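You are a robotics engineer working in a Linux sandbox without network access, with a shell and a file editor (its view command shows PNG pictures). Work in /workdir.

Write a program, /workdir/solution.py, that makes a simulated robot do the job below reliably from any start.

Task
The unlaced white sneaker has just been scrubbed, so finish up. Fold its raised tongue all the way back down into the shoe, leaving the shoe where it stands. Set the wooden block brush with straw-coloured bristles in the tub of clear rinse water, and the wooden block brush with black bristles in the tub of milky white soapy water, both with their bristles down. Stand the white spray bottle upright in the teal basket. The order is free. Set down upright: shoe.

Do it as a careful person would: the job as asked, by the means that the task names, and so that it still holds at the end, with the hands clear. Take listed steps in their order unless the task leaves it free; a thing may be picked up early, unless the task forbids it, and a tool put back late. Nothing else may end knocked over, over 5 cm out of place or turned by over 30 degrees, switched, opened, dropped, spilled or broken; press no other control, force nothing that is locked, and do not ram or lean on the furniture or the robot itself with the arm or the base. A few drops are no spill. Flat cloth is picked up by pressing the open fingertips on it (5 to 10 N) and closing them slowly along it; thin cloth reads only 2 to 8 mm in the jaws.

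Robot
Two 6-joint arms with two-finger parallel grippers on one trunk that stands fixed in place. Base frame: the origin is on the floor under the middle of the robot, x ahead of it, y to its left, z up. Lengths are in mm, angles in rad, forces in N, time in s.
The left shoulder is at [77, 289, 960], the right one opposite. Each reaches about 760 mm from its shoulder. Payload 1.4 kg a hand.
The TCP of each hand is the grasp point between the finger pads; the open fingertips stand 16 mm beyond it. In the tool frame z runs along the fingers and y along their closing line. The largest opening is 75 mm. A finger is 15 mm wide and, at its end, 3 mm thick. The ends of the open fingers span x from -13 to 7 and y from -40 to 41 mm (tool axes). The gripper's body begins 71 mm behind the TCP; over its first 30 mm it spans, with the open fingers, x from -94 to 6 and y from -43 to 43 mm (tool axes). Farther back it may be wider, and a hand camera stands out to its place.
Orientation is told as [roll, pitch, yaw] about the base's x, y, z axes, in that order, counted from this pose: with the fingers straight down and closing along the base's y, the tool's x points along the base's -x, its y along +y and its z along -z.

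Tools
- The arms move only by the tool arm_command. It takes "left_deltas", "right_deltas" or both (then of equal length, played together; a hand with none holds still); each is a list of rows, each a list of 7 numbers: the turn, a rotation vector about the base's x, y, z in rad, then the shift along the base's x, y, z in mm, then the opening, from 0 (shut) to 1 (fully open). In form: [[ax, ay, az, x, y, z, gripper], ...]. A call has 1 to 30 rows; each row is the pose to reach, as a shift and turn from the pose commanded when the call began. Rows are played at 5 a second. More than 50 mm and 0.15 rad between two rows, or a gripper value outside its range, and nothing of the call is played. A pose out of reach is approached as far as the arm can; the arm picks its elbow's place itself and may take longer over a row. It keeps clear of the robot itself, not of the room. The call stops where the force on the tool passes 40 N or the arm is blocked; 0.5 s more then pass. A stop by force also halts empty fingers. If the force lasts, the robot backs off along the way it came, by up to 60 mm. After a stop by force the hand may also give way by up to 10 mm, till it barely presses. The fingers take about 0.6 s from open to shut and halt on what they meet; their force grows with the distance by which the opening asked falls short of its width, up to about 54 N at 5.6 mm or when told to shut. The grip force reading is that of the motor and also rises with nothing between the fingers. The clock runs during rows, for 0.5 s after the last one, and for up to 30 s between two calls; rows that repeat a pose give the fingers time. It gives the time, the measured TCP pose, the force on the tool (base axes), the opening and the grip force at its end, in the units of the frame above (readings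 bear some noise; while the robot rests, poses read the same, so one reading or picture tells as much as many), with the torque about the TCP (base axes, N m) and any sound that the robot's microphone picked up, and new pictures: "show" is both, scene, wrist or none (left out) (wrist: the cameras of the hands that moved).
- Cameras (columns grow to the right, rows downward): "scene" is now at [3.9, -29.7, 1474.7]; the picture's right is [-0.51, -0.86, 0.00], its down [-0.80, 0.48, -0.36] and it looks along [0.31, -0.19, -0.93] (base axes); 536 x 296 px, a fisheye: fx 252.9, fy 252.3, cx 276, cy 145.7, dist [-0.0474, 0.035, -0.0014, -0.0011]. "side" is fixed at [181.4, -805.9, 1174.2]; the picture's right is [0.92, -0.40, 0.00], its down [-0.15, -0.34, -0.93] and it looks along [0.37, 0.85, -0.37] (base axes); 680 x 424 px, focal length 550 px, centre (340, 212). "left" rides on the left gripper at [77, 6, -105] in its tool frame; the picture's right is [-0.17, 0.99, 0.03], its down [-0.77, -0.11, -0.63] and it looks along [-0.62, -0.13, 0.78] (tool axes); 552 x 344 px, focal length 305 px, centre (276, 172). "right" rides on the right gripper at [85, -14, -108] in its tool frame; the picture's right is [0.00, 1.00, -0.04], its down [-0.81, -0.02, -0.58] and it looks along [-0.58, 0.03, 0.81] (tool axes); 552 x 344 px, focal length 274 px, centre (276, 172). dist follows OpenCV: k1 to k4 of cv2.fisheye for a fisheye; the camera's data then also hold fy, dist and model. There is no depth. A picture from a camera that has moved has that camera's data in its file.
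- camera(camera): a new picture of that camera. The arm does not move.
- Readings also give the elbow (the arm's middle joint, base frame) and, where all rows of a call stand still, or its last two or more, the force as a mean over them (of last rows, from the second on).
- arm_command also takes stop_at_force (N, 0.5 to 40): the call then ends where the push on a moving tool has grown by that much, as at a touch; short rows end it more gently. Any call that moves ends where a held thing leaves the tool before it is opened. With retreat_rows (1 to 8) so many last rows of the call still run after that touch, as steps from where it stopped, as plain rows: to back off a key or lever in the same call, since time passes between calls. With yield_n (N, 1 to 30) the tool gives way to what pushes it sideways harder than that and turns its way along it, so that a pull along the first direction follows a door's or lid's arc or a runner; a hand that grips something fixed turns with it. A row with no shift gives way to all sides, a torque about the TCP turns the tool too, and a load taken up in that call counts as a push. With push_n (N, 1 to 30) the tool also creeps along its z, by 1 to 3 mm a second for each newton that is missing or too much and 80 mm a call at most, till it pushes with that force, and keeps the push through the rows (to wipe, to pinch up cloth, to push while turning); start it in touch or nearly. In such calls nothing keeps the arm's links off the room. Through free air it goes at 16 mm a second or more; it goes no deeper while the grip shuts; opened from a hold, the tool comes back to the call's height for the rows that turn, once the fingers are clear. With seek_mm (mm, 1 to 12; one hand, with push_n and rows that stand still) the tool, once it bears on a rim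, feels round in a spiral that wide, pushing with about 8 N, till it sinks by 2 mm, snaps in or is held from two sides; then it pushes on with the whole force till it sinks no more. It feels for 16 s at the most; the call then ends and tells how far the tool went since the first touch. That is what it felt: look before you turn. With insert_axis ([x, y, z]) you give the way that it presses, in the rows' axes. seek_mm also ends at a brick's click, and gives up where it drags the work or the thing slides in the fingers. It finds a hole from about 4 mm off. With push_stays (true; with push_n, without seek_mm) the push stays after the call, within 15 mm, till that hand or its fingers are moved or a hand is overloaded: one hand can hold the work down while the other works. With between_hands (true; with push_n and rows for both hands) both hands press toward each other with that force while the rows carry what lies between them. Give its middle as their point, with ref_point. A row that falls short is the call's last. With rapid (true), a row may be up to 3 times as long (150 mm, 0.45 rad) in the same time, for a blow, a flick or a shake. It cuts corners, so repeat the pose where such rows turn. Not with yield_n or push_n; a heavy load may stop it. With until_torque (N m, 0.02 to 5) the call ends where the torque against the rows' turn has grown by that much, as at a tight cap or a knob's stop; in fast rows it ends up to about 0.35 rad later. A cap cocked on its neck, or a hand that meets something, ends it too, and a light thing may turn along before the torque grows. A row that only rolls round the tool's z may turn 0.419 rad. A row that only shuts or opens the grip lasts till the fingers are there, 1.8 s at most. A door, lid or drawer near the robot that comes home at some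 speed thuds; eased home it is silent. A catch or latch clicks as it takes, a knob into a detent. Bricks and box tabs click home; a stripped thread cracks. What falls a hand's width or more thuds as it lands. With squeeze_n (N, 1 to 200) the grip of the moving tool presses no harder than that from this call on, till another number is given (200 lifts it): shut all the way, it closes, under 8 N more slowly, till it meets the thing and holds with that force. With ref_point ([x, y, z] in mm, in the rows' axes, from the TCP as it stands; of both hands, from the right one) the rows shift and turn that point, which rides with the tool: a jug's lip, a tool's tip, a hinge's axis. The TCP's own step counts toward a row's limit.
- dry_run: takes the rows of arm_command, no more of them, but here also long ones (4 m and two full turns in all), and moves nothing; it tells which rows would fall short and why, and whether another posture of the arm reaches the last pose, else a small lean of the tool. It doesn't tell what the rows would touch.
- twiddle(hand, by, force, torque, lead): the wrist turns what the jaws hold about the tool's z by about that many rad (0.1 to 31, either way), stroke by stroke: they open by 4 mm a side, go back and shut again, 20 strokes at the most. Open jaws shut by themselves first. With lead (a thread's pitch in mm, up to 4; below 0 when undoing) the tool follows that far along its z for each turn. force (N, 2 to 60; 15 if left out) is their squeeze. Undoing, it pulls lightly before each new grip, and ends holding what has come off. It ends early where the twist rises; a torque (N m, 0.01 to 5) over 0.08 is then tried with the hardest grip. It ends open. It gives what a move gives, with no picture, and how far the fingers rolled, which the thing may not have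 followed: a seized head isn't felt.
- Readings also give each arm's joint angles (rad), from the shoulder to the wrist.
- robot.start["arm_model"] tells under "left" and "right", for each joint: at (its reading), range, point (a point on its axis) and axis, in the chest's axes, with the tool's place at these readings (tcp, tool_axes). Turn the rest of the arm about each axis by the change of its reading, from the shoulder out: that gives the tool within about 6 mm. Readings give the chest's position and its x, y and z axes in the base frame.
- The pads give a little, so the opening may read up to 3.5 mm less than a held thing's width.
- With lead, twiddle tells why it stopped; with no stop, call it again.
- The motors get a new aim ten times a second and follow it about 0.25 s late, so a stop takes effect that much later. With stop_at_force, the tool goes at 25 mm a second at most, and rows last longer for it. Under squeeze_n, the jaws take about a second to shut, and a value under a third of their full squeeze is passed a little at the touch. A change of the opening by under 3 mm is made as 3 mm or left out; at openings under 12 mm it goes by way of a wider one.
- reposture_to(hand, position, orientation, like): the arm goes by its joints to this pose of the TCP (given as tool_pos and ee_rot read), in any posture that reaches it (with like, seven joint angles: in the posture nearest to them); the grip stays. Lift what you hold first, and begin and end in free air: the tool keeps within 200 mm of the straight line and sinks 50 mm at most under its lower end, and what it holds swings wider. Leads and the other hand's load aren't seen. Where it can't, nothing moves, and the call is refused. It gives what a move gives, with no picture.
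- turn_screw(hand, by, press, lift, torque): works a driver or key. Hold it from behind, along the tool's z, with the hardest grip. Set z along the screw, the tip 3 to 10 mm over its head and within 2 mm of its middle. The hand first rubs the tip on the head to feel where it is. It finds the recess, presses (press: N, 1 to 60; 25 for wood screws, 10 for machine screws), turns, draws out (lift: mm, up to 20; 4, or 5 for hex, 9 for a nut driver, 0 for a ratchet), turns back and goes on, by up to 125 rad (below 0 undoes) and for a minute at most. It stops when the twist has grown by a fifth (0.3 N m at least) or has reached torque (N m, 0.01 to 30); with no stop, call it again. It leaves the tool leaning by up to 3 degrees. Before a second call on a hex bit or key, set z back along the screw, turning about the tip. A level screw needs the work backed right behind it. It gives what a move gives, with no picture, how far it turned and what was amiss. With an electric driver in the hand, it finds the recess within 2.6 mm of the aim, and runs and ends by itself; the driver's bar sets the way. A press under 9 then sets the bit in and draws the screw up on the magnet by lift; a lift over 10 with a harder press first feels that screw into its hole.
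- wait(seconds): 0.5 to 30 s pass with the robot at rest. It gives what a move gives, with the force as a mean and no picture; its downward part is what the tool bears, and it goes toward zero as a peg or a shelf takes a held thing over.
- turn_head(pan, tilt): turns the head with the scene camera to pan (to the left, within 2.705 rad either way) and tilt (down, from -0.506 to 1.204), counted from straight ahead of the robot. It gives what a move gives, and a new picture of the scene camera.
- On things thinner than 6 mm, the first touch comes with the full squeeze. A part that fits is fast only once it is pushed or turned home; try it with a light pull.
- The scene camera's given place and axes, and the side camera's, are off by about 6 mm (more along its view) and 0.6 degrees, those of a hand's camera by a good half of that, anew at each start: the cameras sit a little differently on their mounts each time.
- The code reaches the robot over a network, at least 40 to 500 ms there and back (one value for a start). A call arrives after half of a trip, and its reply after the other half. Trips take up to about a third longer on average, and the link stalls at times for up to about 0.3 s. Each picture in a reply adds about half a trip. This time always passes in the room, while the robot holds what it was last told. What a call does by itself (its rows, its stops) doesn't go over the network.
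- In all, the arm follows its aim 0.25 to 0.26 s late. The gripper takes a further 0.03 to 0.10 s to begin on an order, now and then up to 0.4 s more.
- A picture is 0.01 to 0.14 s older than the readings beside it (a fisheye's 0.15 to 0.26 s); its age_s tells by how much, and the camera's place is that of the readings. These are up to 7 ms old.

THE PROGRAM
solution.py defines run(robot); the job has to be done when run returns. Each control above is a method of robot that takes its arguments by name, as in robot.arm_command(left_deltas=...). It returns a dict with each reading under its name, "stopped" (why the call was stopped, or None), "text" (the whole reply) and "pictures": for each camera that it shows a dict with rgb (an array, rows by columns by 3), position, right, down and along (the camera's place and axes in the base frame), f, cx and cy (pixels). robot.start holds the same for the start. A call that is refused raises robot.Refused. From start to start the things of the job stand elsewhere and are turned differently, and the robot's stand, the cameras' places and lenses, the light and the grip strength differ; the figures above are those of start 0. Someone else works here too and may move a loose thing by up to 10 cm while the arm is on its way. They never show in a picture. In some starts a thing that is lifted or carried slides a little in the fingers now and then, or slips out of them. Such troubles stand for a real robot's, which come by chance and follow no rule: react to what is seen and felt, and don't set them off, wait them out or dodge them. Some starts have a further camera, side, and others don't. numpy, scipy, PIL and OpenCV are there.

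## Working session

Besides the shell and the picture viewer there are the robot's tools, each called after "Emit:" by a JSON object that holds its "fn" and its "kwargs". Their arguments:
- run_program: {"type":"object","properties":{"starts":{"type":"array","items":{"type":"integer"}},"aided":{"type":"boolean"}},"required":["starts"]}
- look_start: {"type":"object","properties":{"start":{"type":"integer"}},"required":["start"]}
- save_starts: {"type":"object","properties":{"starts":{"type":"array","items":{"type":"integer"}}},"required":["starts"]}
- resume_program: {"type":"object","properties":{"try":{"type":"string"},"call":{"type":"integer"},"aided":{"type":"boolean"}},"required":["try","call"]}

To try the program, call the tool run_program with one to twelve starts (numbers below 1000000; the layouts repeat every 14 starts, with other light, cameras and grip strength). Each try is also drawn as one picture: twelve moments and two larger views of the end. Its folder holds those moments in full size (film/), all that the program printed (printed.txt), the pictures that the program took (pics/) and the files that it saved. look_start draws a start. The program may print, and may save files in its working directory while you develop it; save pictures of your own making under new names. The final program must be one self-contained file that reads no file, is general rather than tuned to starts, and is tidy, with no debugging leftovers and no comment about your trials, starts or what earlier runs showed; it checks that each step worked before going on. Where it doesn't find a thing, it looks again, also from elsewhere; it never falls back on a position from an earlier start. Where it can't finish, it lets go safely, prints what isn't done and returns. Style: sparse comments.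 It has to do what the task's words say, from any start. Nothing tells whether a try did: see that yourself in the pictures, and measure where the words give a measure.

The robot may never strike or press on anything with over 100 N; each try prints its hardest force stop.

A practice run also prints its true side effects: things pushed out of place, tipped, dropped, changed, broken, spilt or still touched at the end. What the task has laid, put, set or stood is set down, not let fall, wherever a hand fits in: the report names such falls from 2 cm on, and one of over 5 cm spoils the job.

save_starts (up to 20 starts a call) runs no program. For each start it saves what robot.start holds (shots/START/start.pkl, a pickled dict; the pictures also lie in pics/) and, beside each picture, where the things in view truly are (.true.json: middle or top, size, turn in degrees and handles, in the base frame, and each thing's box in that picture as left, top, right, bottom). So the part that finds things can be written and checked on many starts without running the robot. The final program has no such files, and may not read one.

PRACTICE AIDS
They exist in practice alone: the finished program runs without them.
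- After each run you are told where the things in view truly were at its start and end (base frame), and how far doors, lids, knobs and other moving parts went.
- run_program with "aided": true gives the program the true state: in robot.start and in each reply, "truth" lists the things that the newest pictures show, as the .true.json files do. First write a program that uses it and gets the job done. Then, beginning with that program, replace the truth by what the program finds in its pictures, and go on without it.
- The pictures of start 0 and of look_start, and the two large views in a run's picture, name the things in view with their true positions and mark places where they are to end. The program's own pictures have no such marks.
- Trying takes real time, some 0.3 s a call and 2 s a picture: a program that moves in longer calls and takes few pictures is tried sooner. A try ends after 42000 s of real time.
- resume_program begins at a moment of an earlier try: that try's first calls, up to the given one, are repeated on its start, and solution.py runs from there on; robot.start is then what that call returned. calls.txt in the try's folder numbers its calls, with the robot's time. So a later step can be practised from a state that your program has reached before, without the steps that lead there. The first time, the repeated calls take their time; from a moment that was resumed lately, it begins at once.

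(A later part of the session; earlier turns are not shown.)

```bash
cd /workdir && wc -l src/*.py dev/harness.py && cat src/a_core.py src/b_view.py src/c0_things.py
```

```text
  125 src/a_core.py
  321 src/b_view.py
  160 src/c0_things.py
  240 src/c1_find.py
   82 src/d_robot.py
  224 src/e_plan.py
  297 src/f_job.py
   54 dev/harness.py
 1503 total
"""Finish cleaning a sneaker: bottle into the basket, tongue down, brushes into their tubs."""
from contextlib import suppress
from copy import copy
from dataclasses import dataclass, replace
from functools import lru_cache, partial
from itertools import combinations, product
from types import SimpleNamespace

import cv2
import numpy as np
from scipy.spatial.transform import Rotation

SIDES = {"left": 1, "right": -1}
OPENING = 75.0
DOWN = np.diag([-1.0, 1.0, -1.0])
UP = np.array([0.0, 0.0, 1.0])
DEG = np.pi / 180
norm = np.linalg.norm


class Trouble(Exception):
    """A step did not work out."""


# ---------------------------------------------------------------- geometry

def rot(vector):
    return cv2.Rodrigues(np.asarray(vector, float))[0]


def rotvec(matrix):
    return Rotation.from_matrix(matrix).as_rotvec()


def heading(yaw):
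    return np.array([np.cos(yaw), np.sin(yaw), 0.0])


def wrap(angle, period=2 * np.pi):
    return (angle + period / 2) % period - period / 2


def aim(yaw, tilt, roll=0.0):
    """Tool axes with the fingers leaning by tilt from straight down toward yaw."""
    return rot([0, 0, yaw]) @ rot([roll, 0, 0]) @ rot([0, -tilt, 0]) @ DOWN


def shifted(pose, shift):
    return pose[0] + shift, pose[1]


def apart(one, other):
    """How far two poses differ, about in mm."""
    return max(norm(one[0] - other[0]), 150 * norm(rotvec(one[1] @ other[1].T)))


def line(start, goal, step=15):
    turn, count = rotvec(goal[1] @ start[1].T), int(apart(start, goal) / step) + 1
    return [(start[0] + (goal[0] - start[0]) * t, rot(turn * t) @ start[1]) for t in np.arange(1, count + 1) / count]


def read_pose(reply, side):
    turn = Rotation.from_euler("xyz", reply[side + "_ee_rot"]).as_matrix()
    return np.array(reply[side + "_tool_pos"], float), turn @ DOWN


class Chain:
    """Kinematics of one arm in the angles azimuth, shoulder, elbow, wrist, side, twist."""

    def __init__(self, start, side):
        model = start["arm_model"][side]
        chest, origin = np.array(start["chest axes"]).T, np.array(start["chest position"])
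        points = np.array(model["point"]) @ chest.T + origin
        tcp, axes = chest @ model["tcp"] + origin, chest @ np.array(model["tool_axes"]).T
        wrist = points[6] + axes[:, 2] * ((points[5] - points[6]) @ axes[:, 2])
        outward = np.cross(chest @ model["axis"][1], UP)
        self.base = np.r_[points[0, :2], points[1, 2]]
        self.offset = axes.T @ (wrist - tcp)
        flat = (np.array([points[1], points[3], points[4], wrist]) - self.base) @ (outward + 1j * UP)
        self.root, self.lengths = flat[0], abs(np.diff(flat))
        bends = np.diff(np.r_[0, np.angle(np.diff(flat))]) + np.array(model["at"])[[1, 3, 4]]
        ranges = np.array(model["range"])
        self.low = np.r_[-2.0, bends - ranges[[1, 3, 4], 1], -1.4, ranges[6, 0]]
        self.high = np.r_[2.0, bends - ranges[[1, 3, 4], 0], 1.4, ranges[6, 1]]
        self.home = self.jacobian(*read_pose(start, side))

    def joints(self, q):
        flat = self.root + np.r_[0, np.cumsum(self.lengths * np.exp(1j * np.cumsum(q[1:4])))]
        return self.base + np.outer(flat.real, heading(q[0])) + np.outer(flat.imag, UP)

    def forward(self, q):
        axes = aim(q[0], q[1:4].sum() + np.pi / 2) @ rot([-q[4], 0, 0]) @ rot([0, 0, -q[5]])
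        return self.joints(q)[-1] - axes @ self.offset, axes

    def inverse(self, point, axes):
        """Joint angles, and the room left to the limits (about in mm; below 0: out of reach)."""
        x, y, z = point + axes @ self.offset - self.base
        azimuth = np.arctan2(y, x)
        local = rot([0, 0, -azimuth]) @ axes @ DOWN
        pitch = -np.arctan2(local[0, 2], local[2, 2]) - np.pi / 2
        span = complex(np.hypot(x, y), z) - self.root - self.lengths[2] * np.exp(1j * pitch)
        a, b = self.lengths[:2]
        elbow = -np.arccos(np.clip((abs(span) ** 2 - a * a - b * b) / (2 * a * b), -1, 1))
        shoulder = np.angle(span) - np.angle(a + b * np.exp(1j * elbow))
        q = np.array([azimuth, shoulder, elbow, pitch - shoulder - elbow,
                      -np.arcsin(np.clip(local[1, 2], -1, 1)), np.arctan2(local[1, 0], local[1, 1])])
        return q, min(150 * (q - self.low).min(), 150 * (self.high - q).min(), a + b - abs(span))

    def jacobian(self, point, axes):
        q, _ = self.inverse(point, axes)
        pitch = heading(q[0] + np.pi / 2)
        side = np.cross(pitch, axes[:, 2])
        turns = np.array([UP, pitch, pitch, pitch, side / norm(side), axes[:, 2]])
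        levers = point - np.vstack([self.base, self.joints(q)[[0, 1, 2, 3, 3]]])
        return np.c_[turns, np.cross(turns, levers)].T

    def error_modes(self, point, axes):
        """Turns and shifts of the tool (6 x 10) from joint offsets, sag and a shifted base."""
        jacobian = self.jacobian(point, axes)
        sag = jacobian[:, 1] * (self.home[5, 1] - jacobian[5, 1]) / 400
        jacobian[3:] -= self.home[3:]
        offsets = jacobian * np.array([0.45, 0.4, 0.55, 2.5, 2.0, 3.0])
        return np.c_[offsets * DEG, sag * 0.11 * DEG, np.eye(6, 3, -3) * [1.2, 3.7, 1.0]]


# ---------------------------------------------------------------- pictures

def finger_solids(width):
    """The two fingers as convex solids (their corners), in the tool frame."""
    tip, knee = [(7, 0, 13.5), (7, 2.3, 13.5), (-5, 0, 14)], [(7, 0, -13), (7, 7, -13), (-26, 0, -13)]
    root = [(7, 0, -49), (7, 22, -49), (-54, 0, -49)]
    return [(np.array(part) + [0, width / 2, 0]) * [1, sign, 1]
            for part, sign in product((tip + knee, knee + root), (-1, 1))]


def hand_solids(width):
    roots = [np.array(list(product((7, -94), sign * (width / 2 + np.array([0, 24])), (-48, -71))))
             for sign in (-1, 1)]
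    return finger_solids(width) + roots + [np.array(list(product((7, -94), (-60, 60), (-64, -90))))]


@lru_cache(maxsize=28)
class Colours:
    """A picture's colours. Cues drop at the edge of a thing of that colour; looks tell (0 to 1) where it is."""

    def __init__(self, view):
        logs = np.log(cv2.GaussianBlur(np.float32(view.rgb), (0, 0), 0.7) + 10)
        red, green, blue = np.moveaxis(logs - view.cast, 2, 0)
        burnt = ramp(logs[..., 0], np.log(250), np.log(260))
        red = red + burnt * np.maximum(1.7 * green - 0.7 * blue - red, 0)
        self.light, self.warmth = (red + green + blue) / 3, 2.3 * red - 1.6 * blue
        r, g, b, white = np.exp([red, green, blue, self.light])
        self.level = cv2.GaussianBlur(white, (0, 0), 3)
        self.cues = {"white": white, "grey": white, "rim": white, "dark": -white,
                     "teal": 2 * (g - r), "wood": 2.3 * r - 1.6 * b}
        low, high = np.percentile(self.light[view.clear > 0], (20, 95))
        grade, hue = (red - low) / (high - low), red - blue
        bright = ramp(grade, 0.25, 0.6)
        thin = cv2.morphologyEx(self.light, cv2.MORPH_TOPHAT, np.ones((11, 11)))
        self.looks = {"white": ramp(grade, 0.4, 0.75) * ramp(hue, 0.4, 0.2),
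                      "grey": ramp(grade, 0.1, 0.3) * ramp(hue, 0.2, 0.1),
                      "rim": ramp(thin, 0.05, 0.3) * bright,
                      "dark": 1 - bright,
                      "teal": ramp(green - red, 0.12, 0.3),
                      "wood": np.maximum(bright * (0.25 + 0.75 * ramp(hue, 0.07, 0.22)), ramp(hue, 0.45, 0.7))}


class View:
    """A hand camera's picture and pose, which calibration may correct."""

    def __init__(self, picture, side, tool):
        self.side, self.tool = side, tool
        self.rgb, self.cast = np.asarray(picture["rgb"], np.uint8), None
        self.focal, self.middle = picture["f"], np.array([picture["cx"], picture["cy"]]) - 0.5
        self.given_axes = np.array([picture[key] for key in ("right", "down", "along")], float).T
        self.given_origin = np.array(picture["position"], float)
        self.clear = np.ones(self.rgb.shape[:2], np.uint8)
        self.correct(np.zeros(6))

    @property
    def logs(self):
        return np.log(np.float32(self.rgb) + 10)

    def colours(self):
        return Colours(self)

    def correct(self, error):
        self.error = error
        self.axes, self.origin = rot(error[:3]) @ self.given_axes, self.given_origin + error[3:]

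    def project(self, points):
        local = (points - self.origin) @ self.axes
        return local[..., :2] * self.focal / np.maximum(local[..., 2:], 5) + self.middle

    def sample(self, image, points):
        """The image's values at an array (rows x columns x 3) of points in the room."""
        return pick(image, self.project(points))

    def silhouette(self, solids, margin=0):
        mask = np.zeros(self.clear.shape, np.uint8)
        for solid in solids:
            ahead = solid[(solid - self.origin) @ self.axes[:, 2] > 15]
            if len(ahead) > 2:
                hull = cv2.convexHull(np.round(self.project(ahead)).astype(np.int32))
                cv2.fillConvexPoly(mask, hull, 1)
                if margin:
                    cv2.polylines(mask, [hull], True, 1, 2 * margin)
        return mask > 0

    def outline(self, solids, spacing=4):
        """Points round the solids' joint silhouette: as blends of their corners, and outward normals."""
        corners = self.project(np.vstack(solids))
        ends = np.cumsum([0] + [len(solid) for solid in solids])
        hulls = [a + cv2.convexHull(corners[a:b].astype(np.float32), returnPoints=False).ravel()
                 for a, b in zip(ends, ends[1:])]
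        sides = [corners[np.roll(hull, -1)] - corners[hull] for hull in hulls]
        outward = [side[:, ::-1] * [1, -1] / (norm(side, axis=1)[:, None] + 1e-9) for side in sides]
        blends, normals, unit = [], [], np.eye(len(corners))
        for hull, side, normal in zip(hulls, sides, outward):
            marks = np.r_[0, np.cumsum(norm(side, axis=1))]
            stops = np.arange(1, marks[-1], max(spacing, marks[-1] / 200))
            share, index = np.modf(np.interp(stops, marks, np.arange(len(marks))))
            index, share = index.astype(int) % len(hull), share[:, None]
            blend = unit[hull[index]] * (1 - share) + unit[np.roll(hull, -1)[index]] * share
            beyond = blend @ corners + normal[index]
            free = np.all([(beyond @ n.T - (corners[h] * n).sum(1)).max(1) > 0 for h, n in zip(hulls, outward)], 0)
            blends.append(blend[free])
            normals.append(normal[index][free])
        return np.vstack(blends), np.vstack(normals)

    def slopes(self, cue, blur):
        """The cue's gradient, at most 1 long however strong an edge is."""
        smooth = cv2.GaussianBlur(self.colours().cues[cue], (0, 0), blur)
        slopes = np.dstack(np.gradient(smooth)[::-1]) * np.float32(2.5 * blur)
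        return slopes / np.hypot(norm(slopes, axis=2), 0.35 * self.colours().level)[..., None]

    def edges(self, cue, pixels, normals, reach):
        """Where the cue drops most along each normal within reach (pixels), and by how much."""
        steps = np.arange(-int(reach) - 2, int(reach) + 3)
        across = pixels[:, None] + normals[:, None] * steps[:, None]
        profile, level = pick(self.colours().cues[cue], across), pick(self.colours().level, pixels[:, None])
        drop = (profile[:, :-2] - profile[:, 2:]) / np.maximum(level, 1)
        before, here, after = drop[:, :-2], drop[:, 1:-1], drop[:, 2:]
        merit = np.tanh(here / 0.6) * np.exp(-(steps[2:-2] / reach) ** 2) * (here >= np.maximum(before, after))
        best = np.arange(len(pixels)), merit.argmax(1)
        between = (after - before)[best] / np.maximum(2 * (2 * here - before - after)[best], 1e-3)
        return steps[2:-2][best[1]] + np.clip(between, -0.5, 0.5), here[best] * (merit[best] > 0)


def ramp(values, low, high):
    return np.clip((values - low) / (high - low), 0, 1).astype(np.float32)


def colour_cast(views):
    """A camera's tint, from what is bright in its pictures but not burnt out."""
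    pixels = np.vstack([view.logs[view.clear > 0][::7] for view in views])
    pixels = pixels[pixels.max(1) < np.log(255)]
    pixels = pixels[pixels.min(1) > np.percentile(pixels.min(1), 85)]
    return np.median(pixels - pixels.mean(1, keepdims=True), 0)


def pick(image, pixels):
    return cv2.remap(image, pixels.astype(np.float32), None, cv2.INTER_LINEAR)


def fit_outline(shape, count, sights, reaches):
    """Fits a shape to edges in pictures; gives its values and the share of its outline that is borne out.

    shape(values) gives convex solids by the cue that marks them; its values are in units of their spread.
    sights are views with masks of where the shape may show; reaches (mm) narrow the search step by step.
    """
    values, found, sought = np.zeros(count), 0, 0
    for reach in reaches:
        parts, nudged = shape(values), [shape(values + 0.02 * step) for step in np.eye(count)]
        normal, pull, found, sought = np.eye(count), -values, 0, 0
        for cue, solids in parts.items():
            corners = np.array([np.vstack(part[cue]) for part in [parts] + nudged])
            for view, clear in sights:
                blend, normals = view.outline(solids)
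                pixels = view.project(blend @ corners)
                seen = pick(clear, pixels[:1])[0] > 0 if len(blend) else []
                if not np.any(seen):
                    continue
                pixels, normals = pixels[:, seen], normals[seen]
                scale = view.focal / norm(corners[0].mean(0) - view.origin)
                span = max(reach * scale, 2.5)
                miss, drop = view.edges(cue, pixels[0], normals, span)
                trust = np.clip(drop / 0.15 - 0.4, 0, 1) / (1 + (1.6 * miss / span) ** 4)
                slope = ((pixels[1:] - pixels[0]) * normals).sum(2) / 0.02
                weighted = slope * trust / (0.5 * (span ** 2 + 4) * (1 + len(miss) / 40))
                normal, pull = normal + weighted @ slope.T, pull + weighted @ miss
                found, sought = found + trust.sum(), sought + len(trust)
        values = values + np.linalg.solve(normal, pull)
    return values, found / (sought + 10)


def table_grid(centre, half, cell, height):
    xs, ys = (np.arange(-h, h + cell / 2, cell) + c for c, h in zip(centre, np.broadcast_to(half, 2)))
    return np.stack(np.meshgrid(xs, ys, [height], indexing="ij"), -1)[:, :, 0]


class Calibration:
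    """Finds the table's height and the arms' reading errors by matching the table's grain."""

    VIEW_NOISE = np.r_[[0.16 * DEG] * 3, [0.9] * 3]
    SLOTS = {"left": slice(1, 17), "right": slice(17, 33)}

    def __init__(self, chains):
        self.chains = chains
        self.views, self.links = [], []
        self.expected = np.r_[chains["left"].base[2] - 230, np.tile(4 * np.eye(16)[6], 2)]
        self.state = self.expected.copy()

    @property
    def table(self):
        return self.state[0]

    def tool_error(self, side, point, axes):
        return self.chains[side].error_modes(point, axes) @ self.state[self.SLOTS[side]][:10]

    def true_pose(self, side, point, axes):
        error = self.tool_error(side, point, axes)
        return point + error[3:], rot(error[:3]) @ axes

    def reading_for(self, side, point, axes):
        pose = point, axes
        for _ in range(2):
            error = self.tool_error(side, *pose)
            pose = point - error[3:], rot(-error[:3]) @ axes
        return pose

    def camera_modes(self, view):
        """The camera's error as a linear function of the arm's state."""
        point, axes = view.tool
        modes = np.c_[self.chains[view.side].error_modes(point, axes), np.zeros((6, 6))]
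        modes[3:] += np.cross(modes[:3].T, view.given_origin - point).T
        modes[:3, 10:13], modes[3:, 13:] = 0.3 * DEG * axes, axes
        return modes

    def find_mount(self, views):
        """The camera's shift on its bracket, from where the open fingers show in its pictures."""
        view, (point, axes) = copy(views[0]), views[0].tool
        dark = -np.mean([other.logs.sum(2) for other in views], 0)
        view.colours = lambda: SimpleNamespace(cues={"dark": dark}, level=np.ones_like(dark))
        clear = (~view.silhouette([point + hand_solids(OPENING)[-1] @ axes.T], 30)).astype(np.uint8)
        shift, score = fit_outline(lambda v: {"dark": [point + (s - 4 * v) @ axes.T for s in finger_solids(OPENING)]},
                                   3, [(view, clear)], (10, 8, 6, 4, 3, 2, 1, 1))
        if score > 0.6:
            self.expected[self.SLOTS[view.side]][13:] = 4 * shift

    def features(self, view):
        """Features of the picture as laid flat on the table: rays (camera axes) and descriptors."""
        cell = 1.5
        grid = table_grid((580, -100), (400, 600), cell, self.table)
        grey = view.sample(view.logs.mean(2), grid)
        near = norm(grid - view.origin, axis=-1) < 2.4 * (view.origin[2] - self.table)
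        seen = (view.sample(view.clear, grid) * near).astype(np.float32)
        fine, coarse = (cv2.GaussianBlur(grey * seen, (0, 0), s) / (cv2.GaussianBlur(seen, (0, 0), s) + 1e-3)
                        for s in (0.8, 12))
        image = (128 + 120 * np.tanh(4 * (fine - coarse) * seen)).astype(np.uint8)
        sift = cv2.SIFT_create(2000, contrastThreshold=0.01)
        found = sift.detect(image, cv2.erode(seen, np.ones((9, 9))).astype(np.uint8))
        upright = list({k.pt: cv2.KeyPoint(*k.pt, k.size, 0, 0, k.octave) for k in found}.values())
        if len(upright) < 12:
            return None
        keys, descriptors = sift.compute(image, upright)
        points = grid[0, 0] + np.array([(k.pt[1], k.pt[0], 0) for k in keys]) * cell
        return (points - view.origin) @ view.axes, descriptors

    def on_table(self, view, rays):
        rays = rays @ view.axes.T
        return view.origin + rays * (self.table - view.origin[2]) / rays[:, 2:]

    def match(self, one, other, gate):
        a, b = (self.on_table(view, view.features[0])[:, :2] for view in (one, other))
        close = (abs((a @ [1, 1j])[:, None] - b @ [1, 1j]) < gate).astype(np.uint8)
        pairs = cv2.BFMatcher().knnMatch(one.features[1], other.features[1], 2, close)
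        pairs = np.array([(p[0].queryIdx, p[0].trainIdx) for p in pairs
                          if len(p) == 2 and p[0].distance < 0.72 * p[1].distance])
        if len(pairs) < 12:
            return
        _, flat = cv2.findHomography(a[pairs[:, 0]], b[pairs[:, 1]], cv2.RANSAC, 2.5)
        if flat is not None and flat.sum() >= 12:
            pairs = pairs[flat.ravel() > 0]
            pairs = pairs[::1 + len(pairs) // 80]
            self.links.append((self.views.index(one), self.views.index(other),
                               one.features[0][pairs[:, 0]], other.features[0][pairs[:, 1]]))

    def add(self, views, gate=20):
        for view in views:
            view.correct(self.camera_modes(view) @ self.state[self.SLOTS[view.side]])
            view.features = self.features(view)
            earlier = [other for other in self.views if other.features]
            self.views.append(view)
            if view.features:
                for other in sorted(earlier, key=lambda v: norm(v.origin - view.origin))[:9]:
                    self.match(view, other, gate)
        self.solve(gate)

    def begin(self, views):
        for side in SIDES:
            self.find_mount([view for view in views if view.side == side])
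        for gate in (130, 25):
            self.views, self.links = [], []
            self.add(views, gate)

    def link_terms(self, i, j, rays_i, rays_j):
        """Mismatch of matched points, as an angle in 1/400 rad, and its slope (table, two views)."""
        views = self.views[i], self.views[j]
        hits = [self.on_table(view, rays) for view, rays in zip(views, (rays_i, rays_j))]
        gap = (hits[0] - hits[1])[:, :2]
        height = (views[0].origin[2] + views[1].origin[2]) / 2 - self.table
        blocks = []
        for view, hit, sign in zip(views, hits, (1, -1)):
            ray = hit - view.origin
            shift = sign * (np.eye(2, 3) - (ray[:, :2] / ray[:, 2:])[:, :, None] * UP)
            blocks += [np.cross(ray[:, None], shift), shift - gap[:, :, None] * UP / (2 * height)]
        slope = np.concatenate([-(blocks[1] + blocks[3])[:, :, 2:]] + blocks, 2)
        return gap * 400 / height, slope * 400 / height

    def solve(self, gate):
        count = len(self.state)
        prior = np.zeros((6 * len(self.views), count + 6 * len(self.views)))
        for i, view in enumerate(self.views):
            prior[6 * i:6 * i + 6, self.SLOTS[view.side]] = -self.camera_modes(view)
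        prior[:, count:] = np.eye(len(prior))
        prior /= np.tile(self.VIEW_NOISE, len(self.views))[:, None]
        expected = np.r_[self.expected, np.zeros(len(prior))]
        damping = np.r_[0, np.ones(count - 1), np.zeros(len(prior))]
        for tolerance in np.r_[np.geomspace(gate / 3, 1.2, 10), 1.2, 1.2]:
            values = np.hstack([self.state] + [view.error for view in self.views])
            normal = prior.T @ prior + np.diag(damping + 1e-4)
            pull = prior.T @ prior @ values + damping * (values - expected)
            for i, j, *rays in self.links:
                gap, slope = self.link_terms(i, j, *rays)
                weight = 0.5 / (1 + (gap ** 2).sum(1) / tolerance ** 2)
                weighted = (slope * weight[:, None, None]).reshape(-1, 13)
                slots = np.r_[0, count + 6 * i + np.arange(6), count + 6 * j + np.arange(6)]
                normal[np.ix_(slots, slots)] += weighted.T @ slope.reshape(-1, 13)
                pull[slots] += weighted.T @ gap.ravel()
            values -= np.linalg.solve(normal, pull)
            self.state = values[:count]
            for view, error in zip(self.views, values[count:].reshape(-1, 6)):
                view.correct(error)


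# ---------------------------------------------------------------- things

def ring(z, length, width, radius, x=0):
    turns = np.radians(np.repeat(np.arange(4), 4) * 90 + np.tile([0, 30, 60, 90], 4))
    corners = np.repeat([(1, 1), (-1, 1), (-1, -1), (1, -1)], 4, 0) * [length / 2 - radius, width / 2 - radius]
    return np.c_[corners + radius * np.c_[np.cos(turns), np.sin(turns)] + [x, 0], np.full(16, z)]


def loft(*rings):
    return np.vstack([ring(*values) for values in rings])


# Usual sizes beside a table of usual height. A shoe's x points to its heel.
USUAL_TABLE = 730.0
SIZES = {"straw brush": (101.5, 33.5, 35.7), "black brush": (98.5, 35.7, 34), "rinse tub": (167, 108.5, 62.5),
         "soapy tub": (170, 118, 58.6), "basket": (233, 156, 121), "bottle": (49, 49, 167), "shoe": (271, 104, 105)}
# The parts that show well, as convex solids by the colour that marks them.
SHAPES = {
    "straw brush": {"wood": [loft((20.5, 103, 36, 5.5), (35.8, 103, 36, 5.5))]},
    "black brush": {"wood": [loft((21.8, 99.6, 36.6, 5.5), (34.4, 99.6, 36.6, 5.5))]},
    "rinse tub": {"grey": [loft((13, 128, 88, 17), (14, 128, 88, 17))],
                  "rim": [loft((55.5, 171, 119, 21), (58.5, 171, 119, 21))]},
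    "soapy tub": {"white": [loft((16, 144.5, 101.5, 20), (17, 144.5, 101.5, 20))],
                  "rim": [loft((53, 173, 125.7, 21), (55, 173, 125.7, 21))]},
    "basket": {"teal": [loft((1, 202, 127, 23), (116.6, 231, 155, 32))]},
    "bottle": {"white": [loft((2, 50, 50, 24.8), (112, 50, 50, 24.8), (122.5, 40, 40, 19.8))],
               "dark": [loft((127, 26.3, 26.3, 13), (141, 26.3, 26.3, 13))]},
    "shoe": {"white": [loft((14, 168, 103, 51, -47), (37.5, 141, 90, 44, -62), (86, 38, 55, 18, 16)),
                       loft((10, 172, 86, 39, 50), (86, 38, 55, 18, 16), (96, 38, 47, 18, 109))]},
}
BRISTLES, TUB_WALLS = loft((1, 94, 31, 5), (21, 94, 31, 5)), loft((1, 134, 84, 15), (52, 154, 102, 18))
# Inner wall of a container, inward from its outline, at the rim and at the floor (shares of its width).
WALLS = {"tub": (0.075, 0.16), "basket": (0.03, 0.11)}
FLOOR = 4.0
# The tongue, in shares of the shoe's length.
TONGUE_ROOT, TONGUE_LENGTH = np.array([-0.194, 0, 0.26]), 0.4
TONGUE_SLOPE, TONGUE_OPEN = 28 * DEG, 115 * DEG


@dataclass(eq=False)
class Thing:
    """A thing's name, the middle of its foot, its axes and sizes, and how well pictures bear it out."""
    name: str
    foot: np.ndarray
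    axes: np.ndarray
    size: np.ndarray
    tongue: tuple = ()
    score: float = 0.0

    def place(self, points):
        return self.foot + np.asarray(points) @ self.axes.T

    def local(self, points):
        return (points - self.foot) @ self.axes

    @property
    def kind(self):
        return self.name.split()[-1]

    @property
    def middle(self):
        return self.place(self.size[2] / 2 * UP)

    @property
    def top(self):
        return self.place(self.size[2] * UP)

    @property
    def yaw(self):
        return np.arctan2(self.axes[1, 0], self.axes[0, 0])

    @property
    def fallen(self):
        return self.axes[2, 2] < np.cos(15 * DEG)

    @property
    def lowest(self):
        x, y, z = abs(self.axes[2]) * self.size / 2
        return self.middle[2] - z - (np.hypot(x, y) if self.kind == "bottle" else x + y)

    def rested(self, spot, yaw, roll=0.0):
        """The thing as it rests on a spot, rolled over about its x."""
        turned = replace(self, axes=rot([0, 0, yaw]) @ rot([roll, 0, 0]))
        return replace(turned, foot=self.foot + spot - np.r_[turned.middle[:2], turned.lowest])

    def changed(self, change):
        """The thing shifted, turned about its middle and grown (three numbers each)."""
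        axes = rot(change[3:6]) @ self.axes
        foot = self.middle + change[:3] - axes[:, 2] * self.size[2] / 2
        return replace(self, foot=foot, axes=axes, size=self.size * np.exp(change[6:]))

    def scaled(self, solids):
        return [self.place(solid * self.size / SIZES[self.name]) for solid in solids]

    def parts(self):
        return {cue: self.scaled(solids) for cue, solids in SHAPES[self.name].items()}

    def solids(self):
        solids = sum(self.parts().values(), self.scaled({"brush": [BRISTLES], "tub": [TUB_WALLS]}.get(self.kind, [])))
        across = 0.1 * self.size[0] * self.axes[:, 1]
        tongue = [self.tongue_point(angle, share) + sign * across
                  for angle, share, sign in product(self.tongue, (0, 1), (-1, 1))]
        return solids + [np.array(tongue)] * bool(tongue)

    def covers(self, point):
        return all(abs(self.local(np.r_[point[:2], self.middle[2]]) / self.size - UP / 2) < 0.5)

    def holds(self, other):
        return (self.kind in WALLS and other.kind in ("brush", "bottle") and self.covers(other.middle)
                and other.lowest < self.top[2])

    def clashes(self, other):
        return (self.covers(other.middle) or other.covers(self.middle)) and not (self.holds(other) or other.holds(self))

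    def distance(self, points):
        local = self.local(points)
        length, width, height = self.size
        radius = width * {"bottle": 0.5, "shoe": 0.48, "basket": 0.18, "tub": 0.18}.get(self.kind, 0.1)
        corner = abs(local[..., :2]) - self.size[:2] / 2 + radius
        aside = norm(np.maximum(corner, 0), axis=-1) + np.minimum(corner.max(-1), 0) - radius
        if self.kind in WALLS:
            rim, floor = np.array(WALLS[self.kind]) * width
            aside = np.maximum(aside, -aside - np.interp(local[..., 2], [0, height], [floor, rim]))
        if self.kind == "shoe":
            height = height * np.interp(local[..., 0] / length, [-0.5, -0.2, 0.05], [0.42, 0.68, 1.0])
        beyond = np.maximum(local[..., 2] - height, -local[..., 2])
        gap = np.hypot(np.maximum(aside, 0), np.maximum(beyond, 0)) + np.minimum(np.maximum(aside, beyond), 0)
        for angle, share in product(self.tongue, (0.4, 0.65, 0.9)):
            gap = np.minimum(gap, norm(points - self.tongue_point(angle, share), axis=-1) - 0.075 * length)
        return gap

    def tongue_point(self, angle, share=1.0):
        """A point along the shoe's tongue when that is raised by angle."""
        slope = angle + TONGUE_SLOPE
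        reach = TONGUE_LENGTH * share * np.array([np.cos(slope), 0, np.sin(slope)])
        return self.place(self.size[0] * (TONGUE_ROOT + reach))

    def balls(self):
        """A brush or bottle as small balls along its edges."""
        if self.kind == "bottle":
            rim = [heading(a) / 2 for a in np.arange(8) * np.pi / 4]
            shares = [p * wide + z * UP for p in rim for z, wide in ((0, 1), (0.35, 1), (0.7, 1), (1, 0.4))]
        else:
            shares = list(product((-0.5, 0, 0.5), (-0.5, 0.5), (0, 1)))
        points = self.place(np.array(shares) * (self.size - 6) + 3 * UP)
        return np.c_[points, np.full(len(points), 3.0)]


def hand_balls(width):
    """The hand with its camera as balls (x, y, z, radius) in the tool frame."""
    balls = [(x, y, -76, 13) for x, y in product((-5, -44, -84), (-46, -16, 16, 46))]
    balls += [(-44, 0, -125, 36), (-44, 0, -166, 38), (-80, 0, -170, 34)]
    balls += [(x, 0, -116, 8) for x in (10, 35, 60)] + [(90, y, -115, 15) for y in (-9, 9)]
    for z, far, half in ((13, -10, 2.5), (3, -17, 3), (-8, -26, 4.5), (-20, -37, 6), (-33, -53, 8.5),
                         (-46, -72, 11), (-60, -88, 11)):
        for x, sign in product(np.linspace(7 - half, far, 3), (-1, 1)):
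            balls.append((x, sign * (width / 2 + half), z, half))
    return np.array(balls, float)
```

```bash
cd /workdir && cat src/c1_find.py src/d_robot.py
```

```text
# ---------------------------------------------------------------- finding things

def freedom(shift=0.0, rise=0.0, turn=0.0, tilt=0.0, growth=0.0):
    """The changes (as for Thing.changed) that a fit may make, each as large as is likely."""
    modes = np.vstack([np.diag([shift, shift, rise, tilt * DEG, tilt * DEG, turn * DEG] + [0.3 * growth] * 3),
                       np.r_[np.zeros(6), [growth] * 3]])
    return modes[modes.any(1)]


def pooled(readings):
    """The mean of values that were each read from a region (a mask) of a picture."""
    weights = [region.sum() ** 0.5 for _, region in readings]
    return sum(value * weight for (value, _), weight in zip(readings, weights)) / (sum(weights) + 1)


def colour_share(thing, sights):
    """How much of the thing's silhouettes has the colour that it should have."""
    readings = []
    for (view, clear), (cue, solids) in product(sights, thing.parts().items()):
        region = view.silhouette(solids) & (clear > 0)
        if cue != "rim" and region.any():
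            readings.append((view.colours().looks[cue][region].mean(), region))
    return pooled(readings)


def paleness(thing, sights):
    """About 1 for straw-coloured bristles and for water as white as its tub, -1 for black and for clear."""
    readings, parts = [], list(thing.parts().values())
    for view, clear in sights:
        whole = view.silhouette(thing.solids()) & (clear > 0)
        around = view.silhouette(thing.solids(), 24) & ~view.silhouette(thing.solids(), 6) & (clear > 0)
        rest = whole & ~view.silhouette(parts[0], 2)
        if min(rest.sum(), around.sum()) < 25:
            continue
        if thing.kind == "brush":
            warmth = view.colours().warmth[rest].mean() - np.median(view.colours().warmth[around])
            readings.append(((warmth + 0.48) / 0.4, rest))
            continue
        water, light = whole & view.silhouette(parts[0]) & view.silhouette(parts[1]), view.colours().light
        if water.sum() > 100:
            table, rim = np.percentile(light[around], 30), np.percentile(light[rest], 93)
            readings.append(((np.median(light[water]) - rim + 0.02) / (0.12 * max(rim - table, 0.3)), water))
    return pooled(readings)


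def fit(thing, sights, modes, reach):
    """The thing fitted to the pictures, from up to reach (mm) away."""
    values, support = fit_outline(lambda v: thing.changed(v @ modes).parts(), len(modes), sights,
                                  np.geomspace(reach, 4 if thing.kind == "shoe" else 2.5, 6))
    thing = thing.changed(values @ modes)
    return replace(thing, score=support * (0.4 + 0.6 * colour_share(thing, sights)))


def look_map(sights, cue, grid):
    """How much of a colour the pictures show at points in the room."""
    total, weights = 0.0, 0.1
    for view, clear in sights:
        pixels, rays = view.project(grid), view.origin - grid
        weight = pick(clear, pixels) * np.maximum(rays[..., 2] / norm(rays, axis=-1), 0) ** 3
        total, weights = total + weight * pick(view.colours().looks[cue], pixels), weights + weight
    return np.float32(total / weights)


def section(solids, height, cell, radius):
    """A mask of the solids' level cut, with the origin at its middle."""
    mask = np.zeros((2 * radius + 1,) * 2, np.uint8)
    for solid in solids:
        below, above = solid[solid[:, 2] <= height, None], solid[solid[:, 2] > height]
        cuts = below + (above - below) * (height - below[..., 2:]) / (above - below)[..., 2:]
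        if cuts.size:
            corners = (cuts.reshape(-1, 3)[:, 1::-1] / cell + radius) * 16
            cv2.fillConvexPoly(mask, cv2.convexHull(corners.astype(np.int32)), 1, shift=4)
    return mask


def headings(kind, roll):
    """The directions that a thing of this kind can be told to have."""
    period = 360 if kind == "shoe" or abs(np.sin(roll)) > 0.5 else 1 if kind == "bottle" else 180
    return np.arange(0, period, 6) * DEG


def likely_spots(model, roll, sights, area, count):
    """The spots of the area (a grid) where the colours agree best with level cuts through the model."""
    cell = norm(area[1, 0] - area[0, 0])
    radius, disc = int(norm(model.size) / 2 / cell) + 4, cv2.getStructuringElement(cv2.MORPH_ELLIPSE, (7, 7))
    maps, best = {}, -np.inf
    for yaw in headings(model.kind, roll)[::2]:
        merit = 0
        for (cue, solids), share in product(model.rested(np.zeros(3), yaw, roll).parts().items(), (0.08, 0.87)):
            levels = np.vstack(solids)[:, 2]
            height = levels.min() + share * np.ptp(levels)
            if (cue, share) not in maps:
                maps[cue, share] = look_map(sights, cue, area + height * UP)
            inside = section(solids, height, cell, radius)
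            around = cv2.dilate(inside, disc) - inside
            if cue == "rim":
                inside -= cv2.erode(inside, disc)
            kernel = inside / inside.sum() - 0.8 * around / around.sum()
            merit += cv2.filter2D(maps[cue, share], -1, kernel) * (0.4 if cue == "dark" else 1)
        best = np.maximum(best, merit)
    for _ in range(count):
        spot = area[np.unravel_index(best.argmax(), best.shape)]
        best[norm(area - spot, axis=-1) < 0.45 * model.size.max()] = -np.inf
        yield spot


def sweep(model, roll, sights, spot):
    """The model put down round the spot in the way that lays most of its outline on edges."""
    cell = 2 + model.size[1] / 30
    shifts = table_grid((0, 0), 11 * cell, cell, 0).reshape(-1, 1, 3)
    yaws = headings(model.kind, roll)
    trials = [model.rested(spot, yaw, roll).parts() for yaw in yaws]
    merits = np.zeros((len(yaws), len(shifts)))
    for (view, clear), cue in product(sights, trials[0]):
        scale = view.focal / norm(spot - view.origin)
        slopes = view.slopes(cue, 0.7 * cell * scale) * clear[..., None]
        for merit, parts in zip(merits, trials):
            blend, normals = view.outline(parts[cue], 2.2 * cell * scale)
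            if len(blend):
                falls = -(view.sample(slopes, blend @ np.vstack(parts[cue]) + shifts) * normals).sum(2)
                merit += np.maximum(falls, -0.2).sum(1)
    turn, shift = np.unravel_index(merits.argmax(), merits.shape)
    return model.rested(spot + shifts[shift, 0], yaws[turn], roll)


class Scene:
    """The things on the table as far as they are known, each with the views that show it there."""

    LEAST_SCORE = 0.4
    PALE = {"straw brush": 1, "black brush": -1, "soapy tub": 1, "rinse tub": -1}

    def __init__(self, calibration):
        self.calibration = calibration
        self.things, self.views, self.lost = {}, {}, set()

    @property
    def table(self):
        return self.calibration.table

    def enter(self, thing, views=()):
        self.things[thing.name], self.views[thing.name] = thing, list(views)
        self.lost.discard(thing.name)

    def others(self, thing):
        return [other for name, other in self.things.items() if name not in self.lost | {thing.name}]

    def gaps(self, poses, balls, skip=None):
        """For each pose, the least distance of the balls (tool frame) from the things and from the table."""
        centres = np.array([point + balls[:, :3] @ axes.T for point, axes in poses])
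        gap = np.full(centres.shape[:2], 999.0)
        for name, thing in self.things.items():
            if name in self.lost:
                height = 2 * (thing.middle[2] - thing.lowest)
                thing = Thing("place", np.r_[thing.middle[:2], self.table], np.eye(3),
                              np.r_[[thing.size.max() + 140] * 2, height + 80 * bool(thing.tongue)])
            if name != skip:
                gap = np.minimum(gap, thing.distance(centres))
        return (gap - balls[:, 3]).min(1), (centres[..., 2] - balls[:, 3]).min(1) - self.table

    def holder(self, thing):
        return next((other for other in self.others(thing) if other.holds(thing)), None)

    def grounded(self, thing):
        ground = self.table + FLOOR * bool(self.holder(thing))
        return replace(thing, foot=thing.foot + (ground - thing.lowest) * UP)

    def sights(self, thing, views):
        """The views that show the thing, best first, each with a mask of where nothing hides it."""
        ranked, corners = [], np.vstack(thing.solids())
        for view in views:
            if ((corners - view.origin) @ view.axes)[:, 2].min() < 15:
                continue
            clear, below = view.clear.copy(), np.r_[view.origin[:2], thing.middle[2]]
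            for other in self.others(thing):
                if other.holds(thing):
                    mouth = other.parts().popitem()[1][0][-16:]
                    clear[view.silhouette(other.solids()) & ~view.silhouette([mouth])] = 0
                elif thing.holds(other) or other.distance(below) < thing.distance(below):
                    clear[view.silhouette(other.solids(), 2)] = 0
            share = view.sample(clear, corners[None]).mean()
            if share > 0.1:
                ranked.append((share / norm(thing.middle - view.origin), view, clear))
        return [entry[1:] for entry in sorted(ranked, key=lambda entry: -entry[0])]

    def candidates(self, name, views, area, rolls):
        """The believable fits of a thing in an area."""
        known = self.things.get(name)
        model = known or Thing(name, np.zeros(3), np.eye(3), np.array(SIZES[name]) * self.table / USUAL_TABLE,
                               (90 * DEG, TONGUE_OPEN) * (name == "shoe"))
        masks = [solid for other in self.others(model) for solid in other.solids()
                 if other.kind not in WALLS or SHAPES[other.name].keys() & SHAPES[name].keys()]
        free = [(view, view.clear & ~view.silhouette(masks)) for view in views]
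        found = []
        for roll in rolls:
            fits = []
            for spot in likely_spots(model, roll, free, area, 5):
                if any(thing.score > 0.55 and thing.covers(spot) for thing in fits):
                    continue
                guess = sweep(model, roll, self.sights(model.rested(spot, 0, roll), views)[:5], spot)
                sights = self.sights(guess, views)
                modes = freedom(8, 1.5, 6, 5 * bool(roll), 0.03 * (not known))
                thing = max((fit(self.grounded(replace(guess, size=guess.size * scale)), sights, modes, 9)
                             for scale in ([1] if known else [0.95, 1, 1.05])), key=lambda trial: trial.score)
                if name in self.PALE:
                    thing.score *= 1 + 0.15 * np.tanh(self.PALE[name] * paleness(thing, sights))
                fits.append(thing)
            dbg('  fits', name, roll, *['%.2f@%d,%d' % (t.score, *t.middle[:2]) for t in fits])
            found += [thing for thing in fits if thing.score > self.LEAST_SCORE
                      and not any(thing.clashes(other) for other in self.others(thing))]
        return found

    def find(self, names, views, centre, half, rolls=(0.0,)):
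        """Seeks the things round a centre, all at once; tells whether all were found."""
        area = table_grid(centre[:2], half, 4, self.table)
        options = [self.candidates(name, views, area, rolls) + [None] for name in names]
        choices = [[thing for thing in choice if thing] for choice in product(*options)]
        best = max((choice for choice in choices if not any(a.clashes(b) for a, b in combinations(choice, 2))),
                   key=lambda choice: sum(thing.score for thing in choice))
        for thing in best:
            self.enter(thing, views)
        return len(best) == len(names)

    def shows(self, name, view, leeway, least):
        """The thing as a new view has it, if that is about where it should be."""
        thing = self.grounded(self.things[name])
        seen = fit(thing, self.sights(thing, [view]), freedom(leeway, 2, leeway / 2), 1.3 * leeway)
        dbg('  shows', name, seen.score, seen.middle - thing.middle, wrap(seen.yaw - thing.yaw) / DEG)
        return seen if seen.score > least and norm((seen.middle - thing.middle)[:2]) < leeway else None

    def confirm(self, name, view, leeway=8.0, least=LEAST_SCORE):
        """Tells whether a new view shows the thing where it should be, and if so refines its place."""
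        seen = self.shows(name, view, leeway, least)
        if seen:
            self.enter(seen, self.views[name] + [view])
            sights = self.sights(seen, self.views[name])[:8]
            modes = freedom(4, 1.5, 3, 3 * seen.fallen, 0.015 * (len(sights) > 3))
            self.things[name] = fit(self.grounded(seen), sights, modes, 6)
        return bool(seen)


# ---------------------------------------------------------------- the robot

class Body:
    """Moves the arms in calibrated poses and takes pictures."""

    def __init__(self, robot):
        self.robot, self.reply = robot, robot.start
        self.chains = {side: Chain(robot.start, side) for side in SIDES}
        self.calibration = Calibration(self.chains)
        self.opening = {side: min(self.width(side), OPENING) for side in SIDES}
        self.commanded = {side: read_pose(self.reply, side) for side in SIDES}

    def pose(self, side):
        return self.calibration.true_pose(side, *read_pose(self.reply, side))

    def width(self, side):
        return self.reply[side + "_gripper_width"]

    def force(self, side):
        return np.array(self.reply[side + "_ft_force"], float)

    def solve(self, side, point, axes):
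        return self.chains[side].inverse(*self.calibration.reading_for(side, point, axes))

    def swing(self, side, start, goal, count=16):
        """Poses from start to goal with all joints turning evenly."""
        first, last = self.solve(side, *start)[0], self.solve(side, *goal)[0]
        return [self.calibration.true_pose(side, *self.chains[side].forward(q))
                for q in np.linspace(first, last, count + 1)[1:]]

    def command(self, side, poses, **options):
        """Sends poses, given as readings; tells whether nothing stopped the arm."""
        point, axes = self.commanded[side]
        rows = [[*map(float, np.r_[rotvec(b @ axes.T), a - point, self.opening[side] / OPENING])] for a, b in poses]
        self.reply = self.robot.arm_command(**{side + "_deltas": rows}, **options)
        cut_short = self.reply["stopped"] or "out of reach" in self.reply["text"]
        self.commanded[side] = read_pose(self.reply, side) if cut_short else poses[-1]
        return not self.reply["stopped"]

    def follow(self, side, poses, speed=170, **options):
        """Goes through the poses at an even pace (mm/s); tells whether nothing stopped the arm."""
        poses = [self.commanded[side]] + [self.calibration.reading_for(side, *p) for p in poses]
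        legs = [(b[0] - a[0], rotvec(b[1] @ a[1].T)) for a, b in zip(poses, poses[1:])]
        marks = np.r_[0, np.cumsum([max(norm(shift), 280 * norm(turn), 1e-6) for shift, turn in legs])]
        count = int(np.ceil(marks[-1] * 5 / speed))
        steps = np.r_[0.4, np.ones(count - 1), 0.45, 0.15, 0]
        path = []
        for place in np.interp(np.cumsum(steps) / count * marks[-1], marks, np.arange(len(marks))):
            leg = min(int(place), len(legs) - 1)
            (point, axes), (shift, turn) = poses[leg], legs[leg]
            path.append((point + shift * (place - leg), rot(turn * (place - leg)) @ axes))
        return all(self.command(side, path[first:first + 30], **options) for first in range(0, len(path), 30))

    def settle(self, side, point, axes, within=2.0):
        """Takes out what the soft joints have left of a move, sideways."""
        for _ in range(2):
            miss = (point - self.pose(side)[0]) * [1, 1, 0]
            if norm(miss) > within:
                self.command(side, [shifted(self.commanded[side], 0.8 * miss)] * 2)

    def jaws(self, side, opening, **options):
        self.opening[side] = np.clip(opening, 0, OPENING)
        self.command(side, [self.commanded[side]] * 3, **options)

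    def arm_solids(self, side):
        point, axes = read_pose(self.reply, side)
        chain = self.chains[side]
        joints = np.vstack([chain.joints(chain.inverse(point, axes)[0]), point + axes @ [-44, 0, -110]])
        ball = np.vstack([np.eye(3), -np.eye(3), 0.6 * np.array(list(product((-1, 1), repeat=3)))])
        links = [np.vstack([a + 58 * ball, b + 58 * ball]) for a, b in zip(joints, joints[1:])]
        camera = np.vstack([joints[-1] + 25 * ball, point + axes @ [90, 0, -115] + 32 * ball])
        return links + [camera] + [point + solid @ axes.T for solid in hand_solids(self.width(side))]

    def hand_view(self, side):
        point, axes = read_pose(self.reply, side)
        view = View(self.robot.camera(camera=side)["pictures"][side], side, (point, axes))
        view.clear[view.silhouette([point + s @ axes.T for s in hand_solids(self.width(side))], 13)] = 0
        for other in SIDES.keys() - {side}:
            view.clear[view.silhouette(self.arm_solids(other), 15)] = 0
        return view
```

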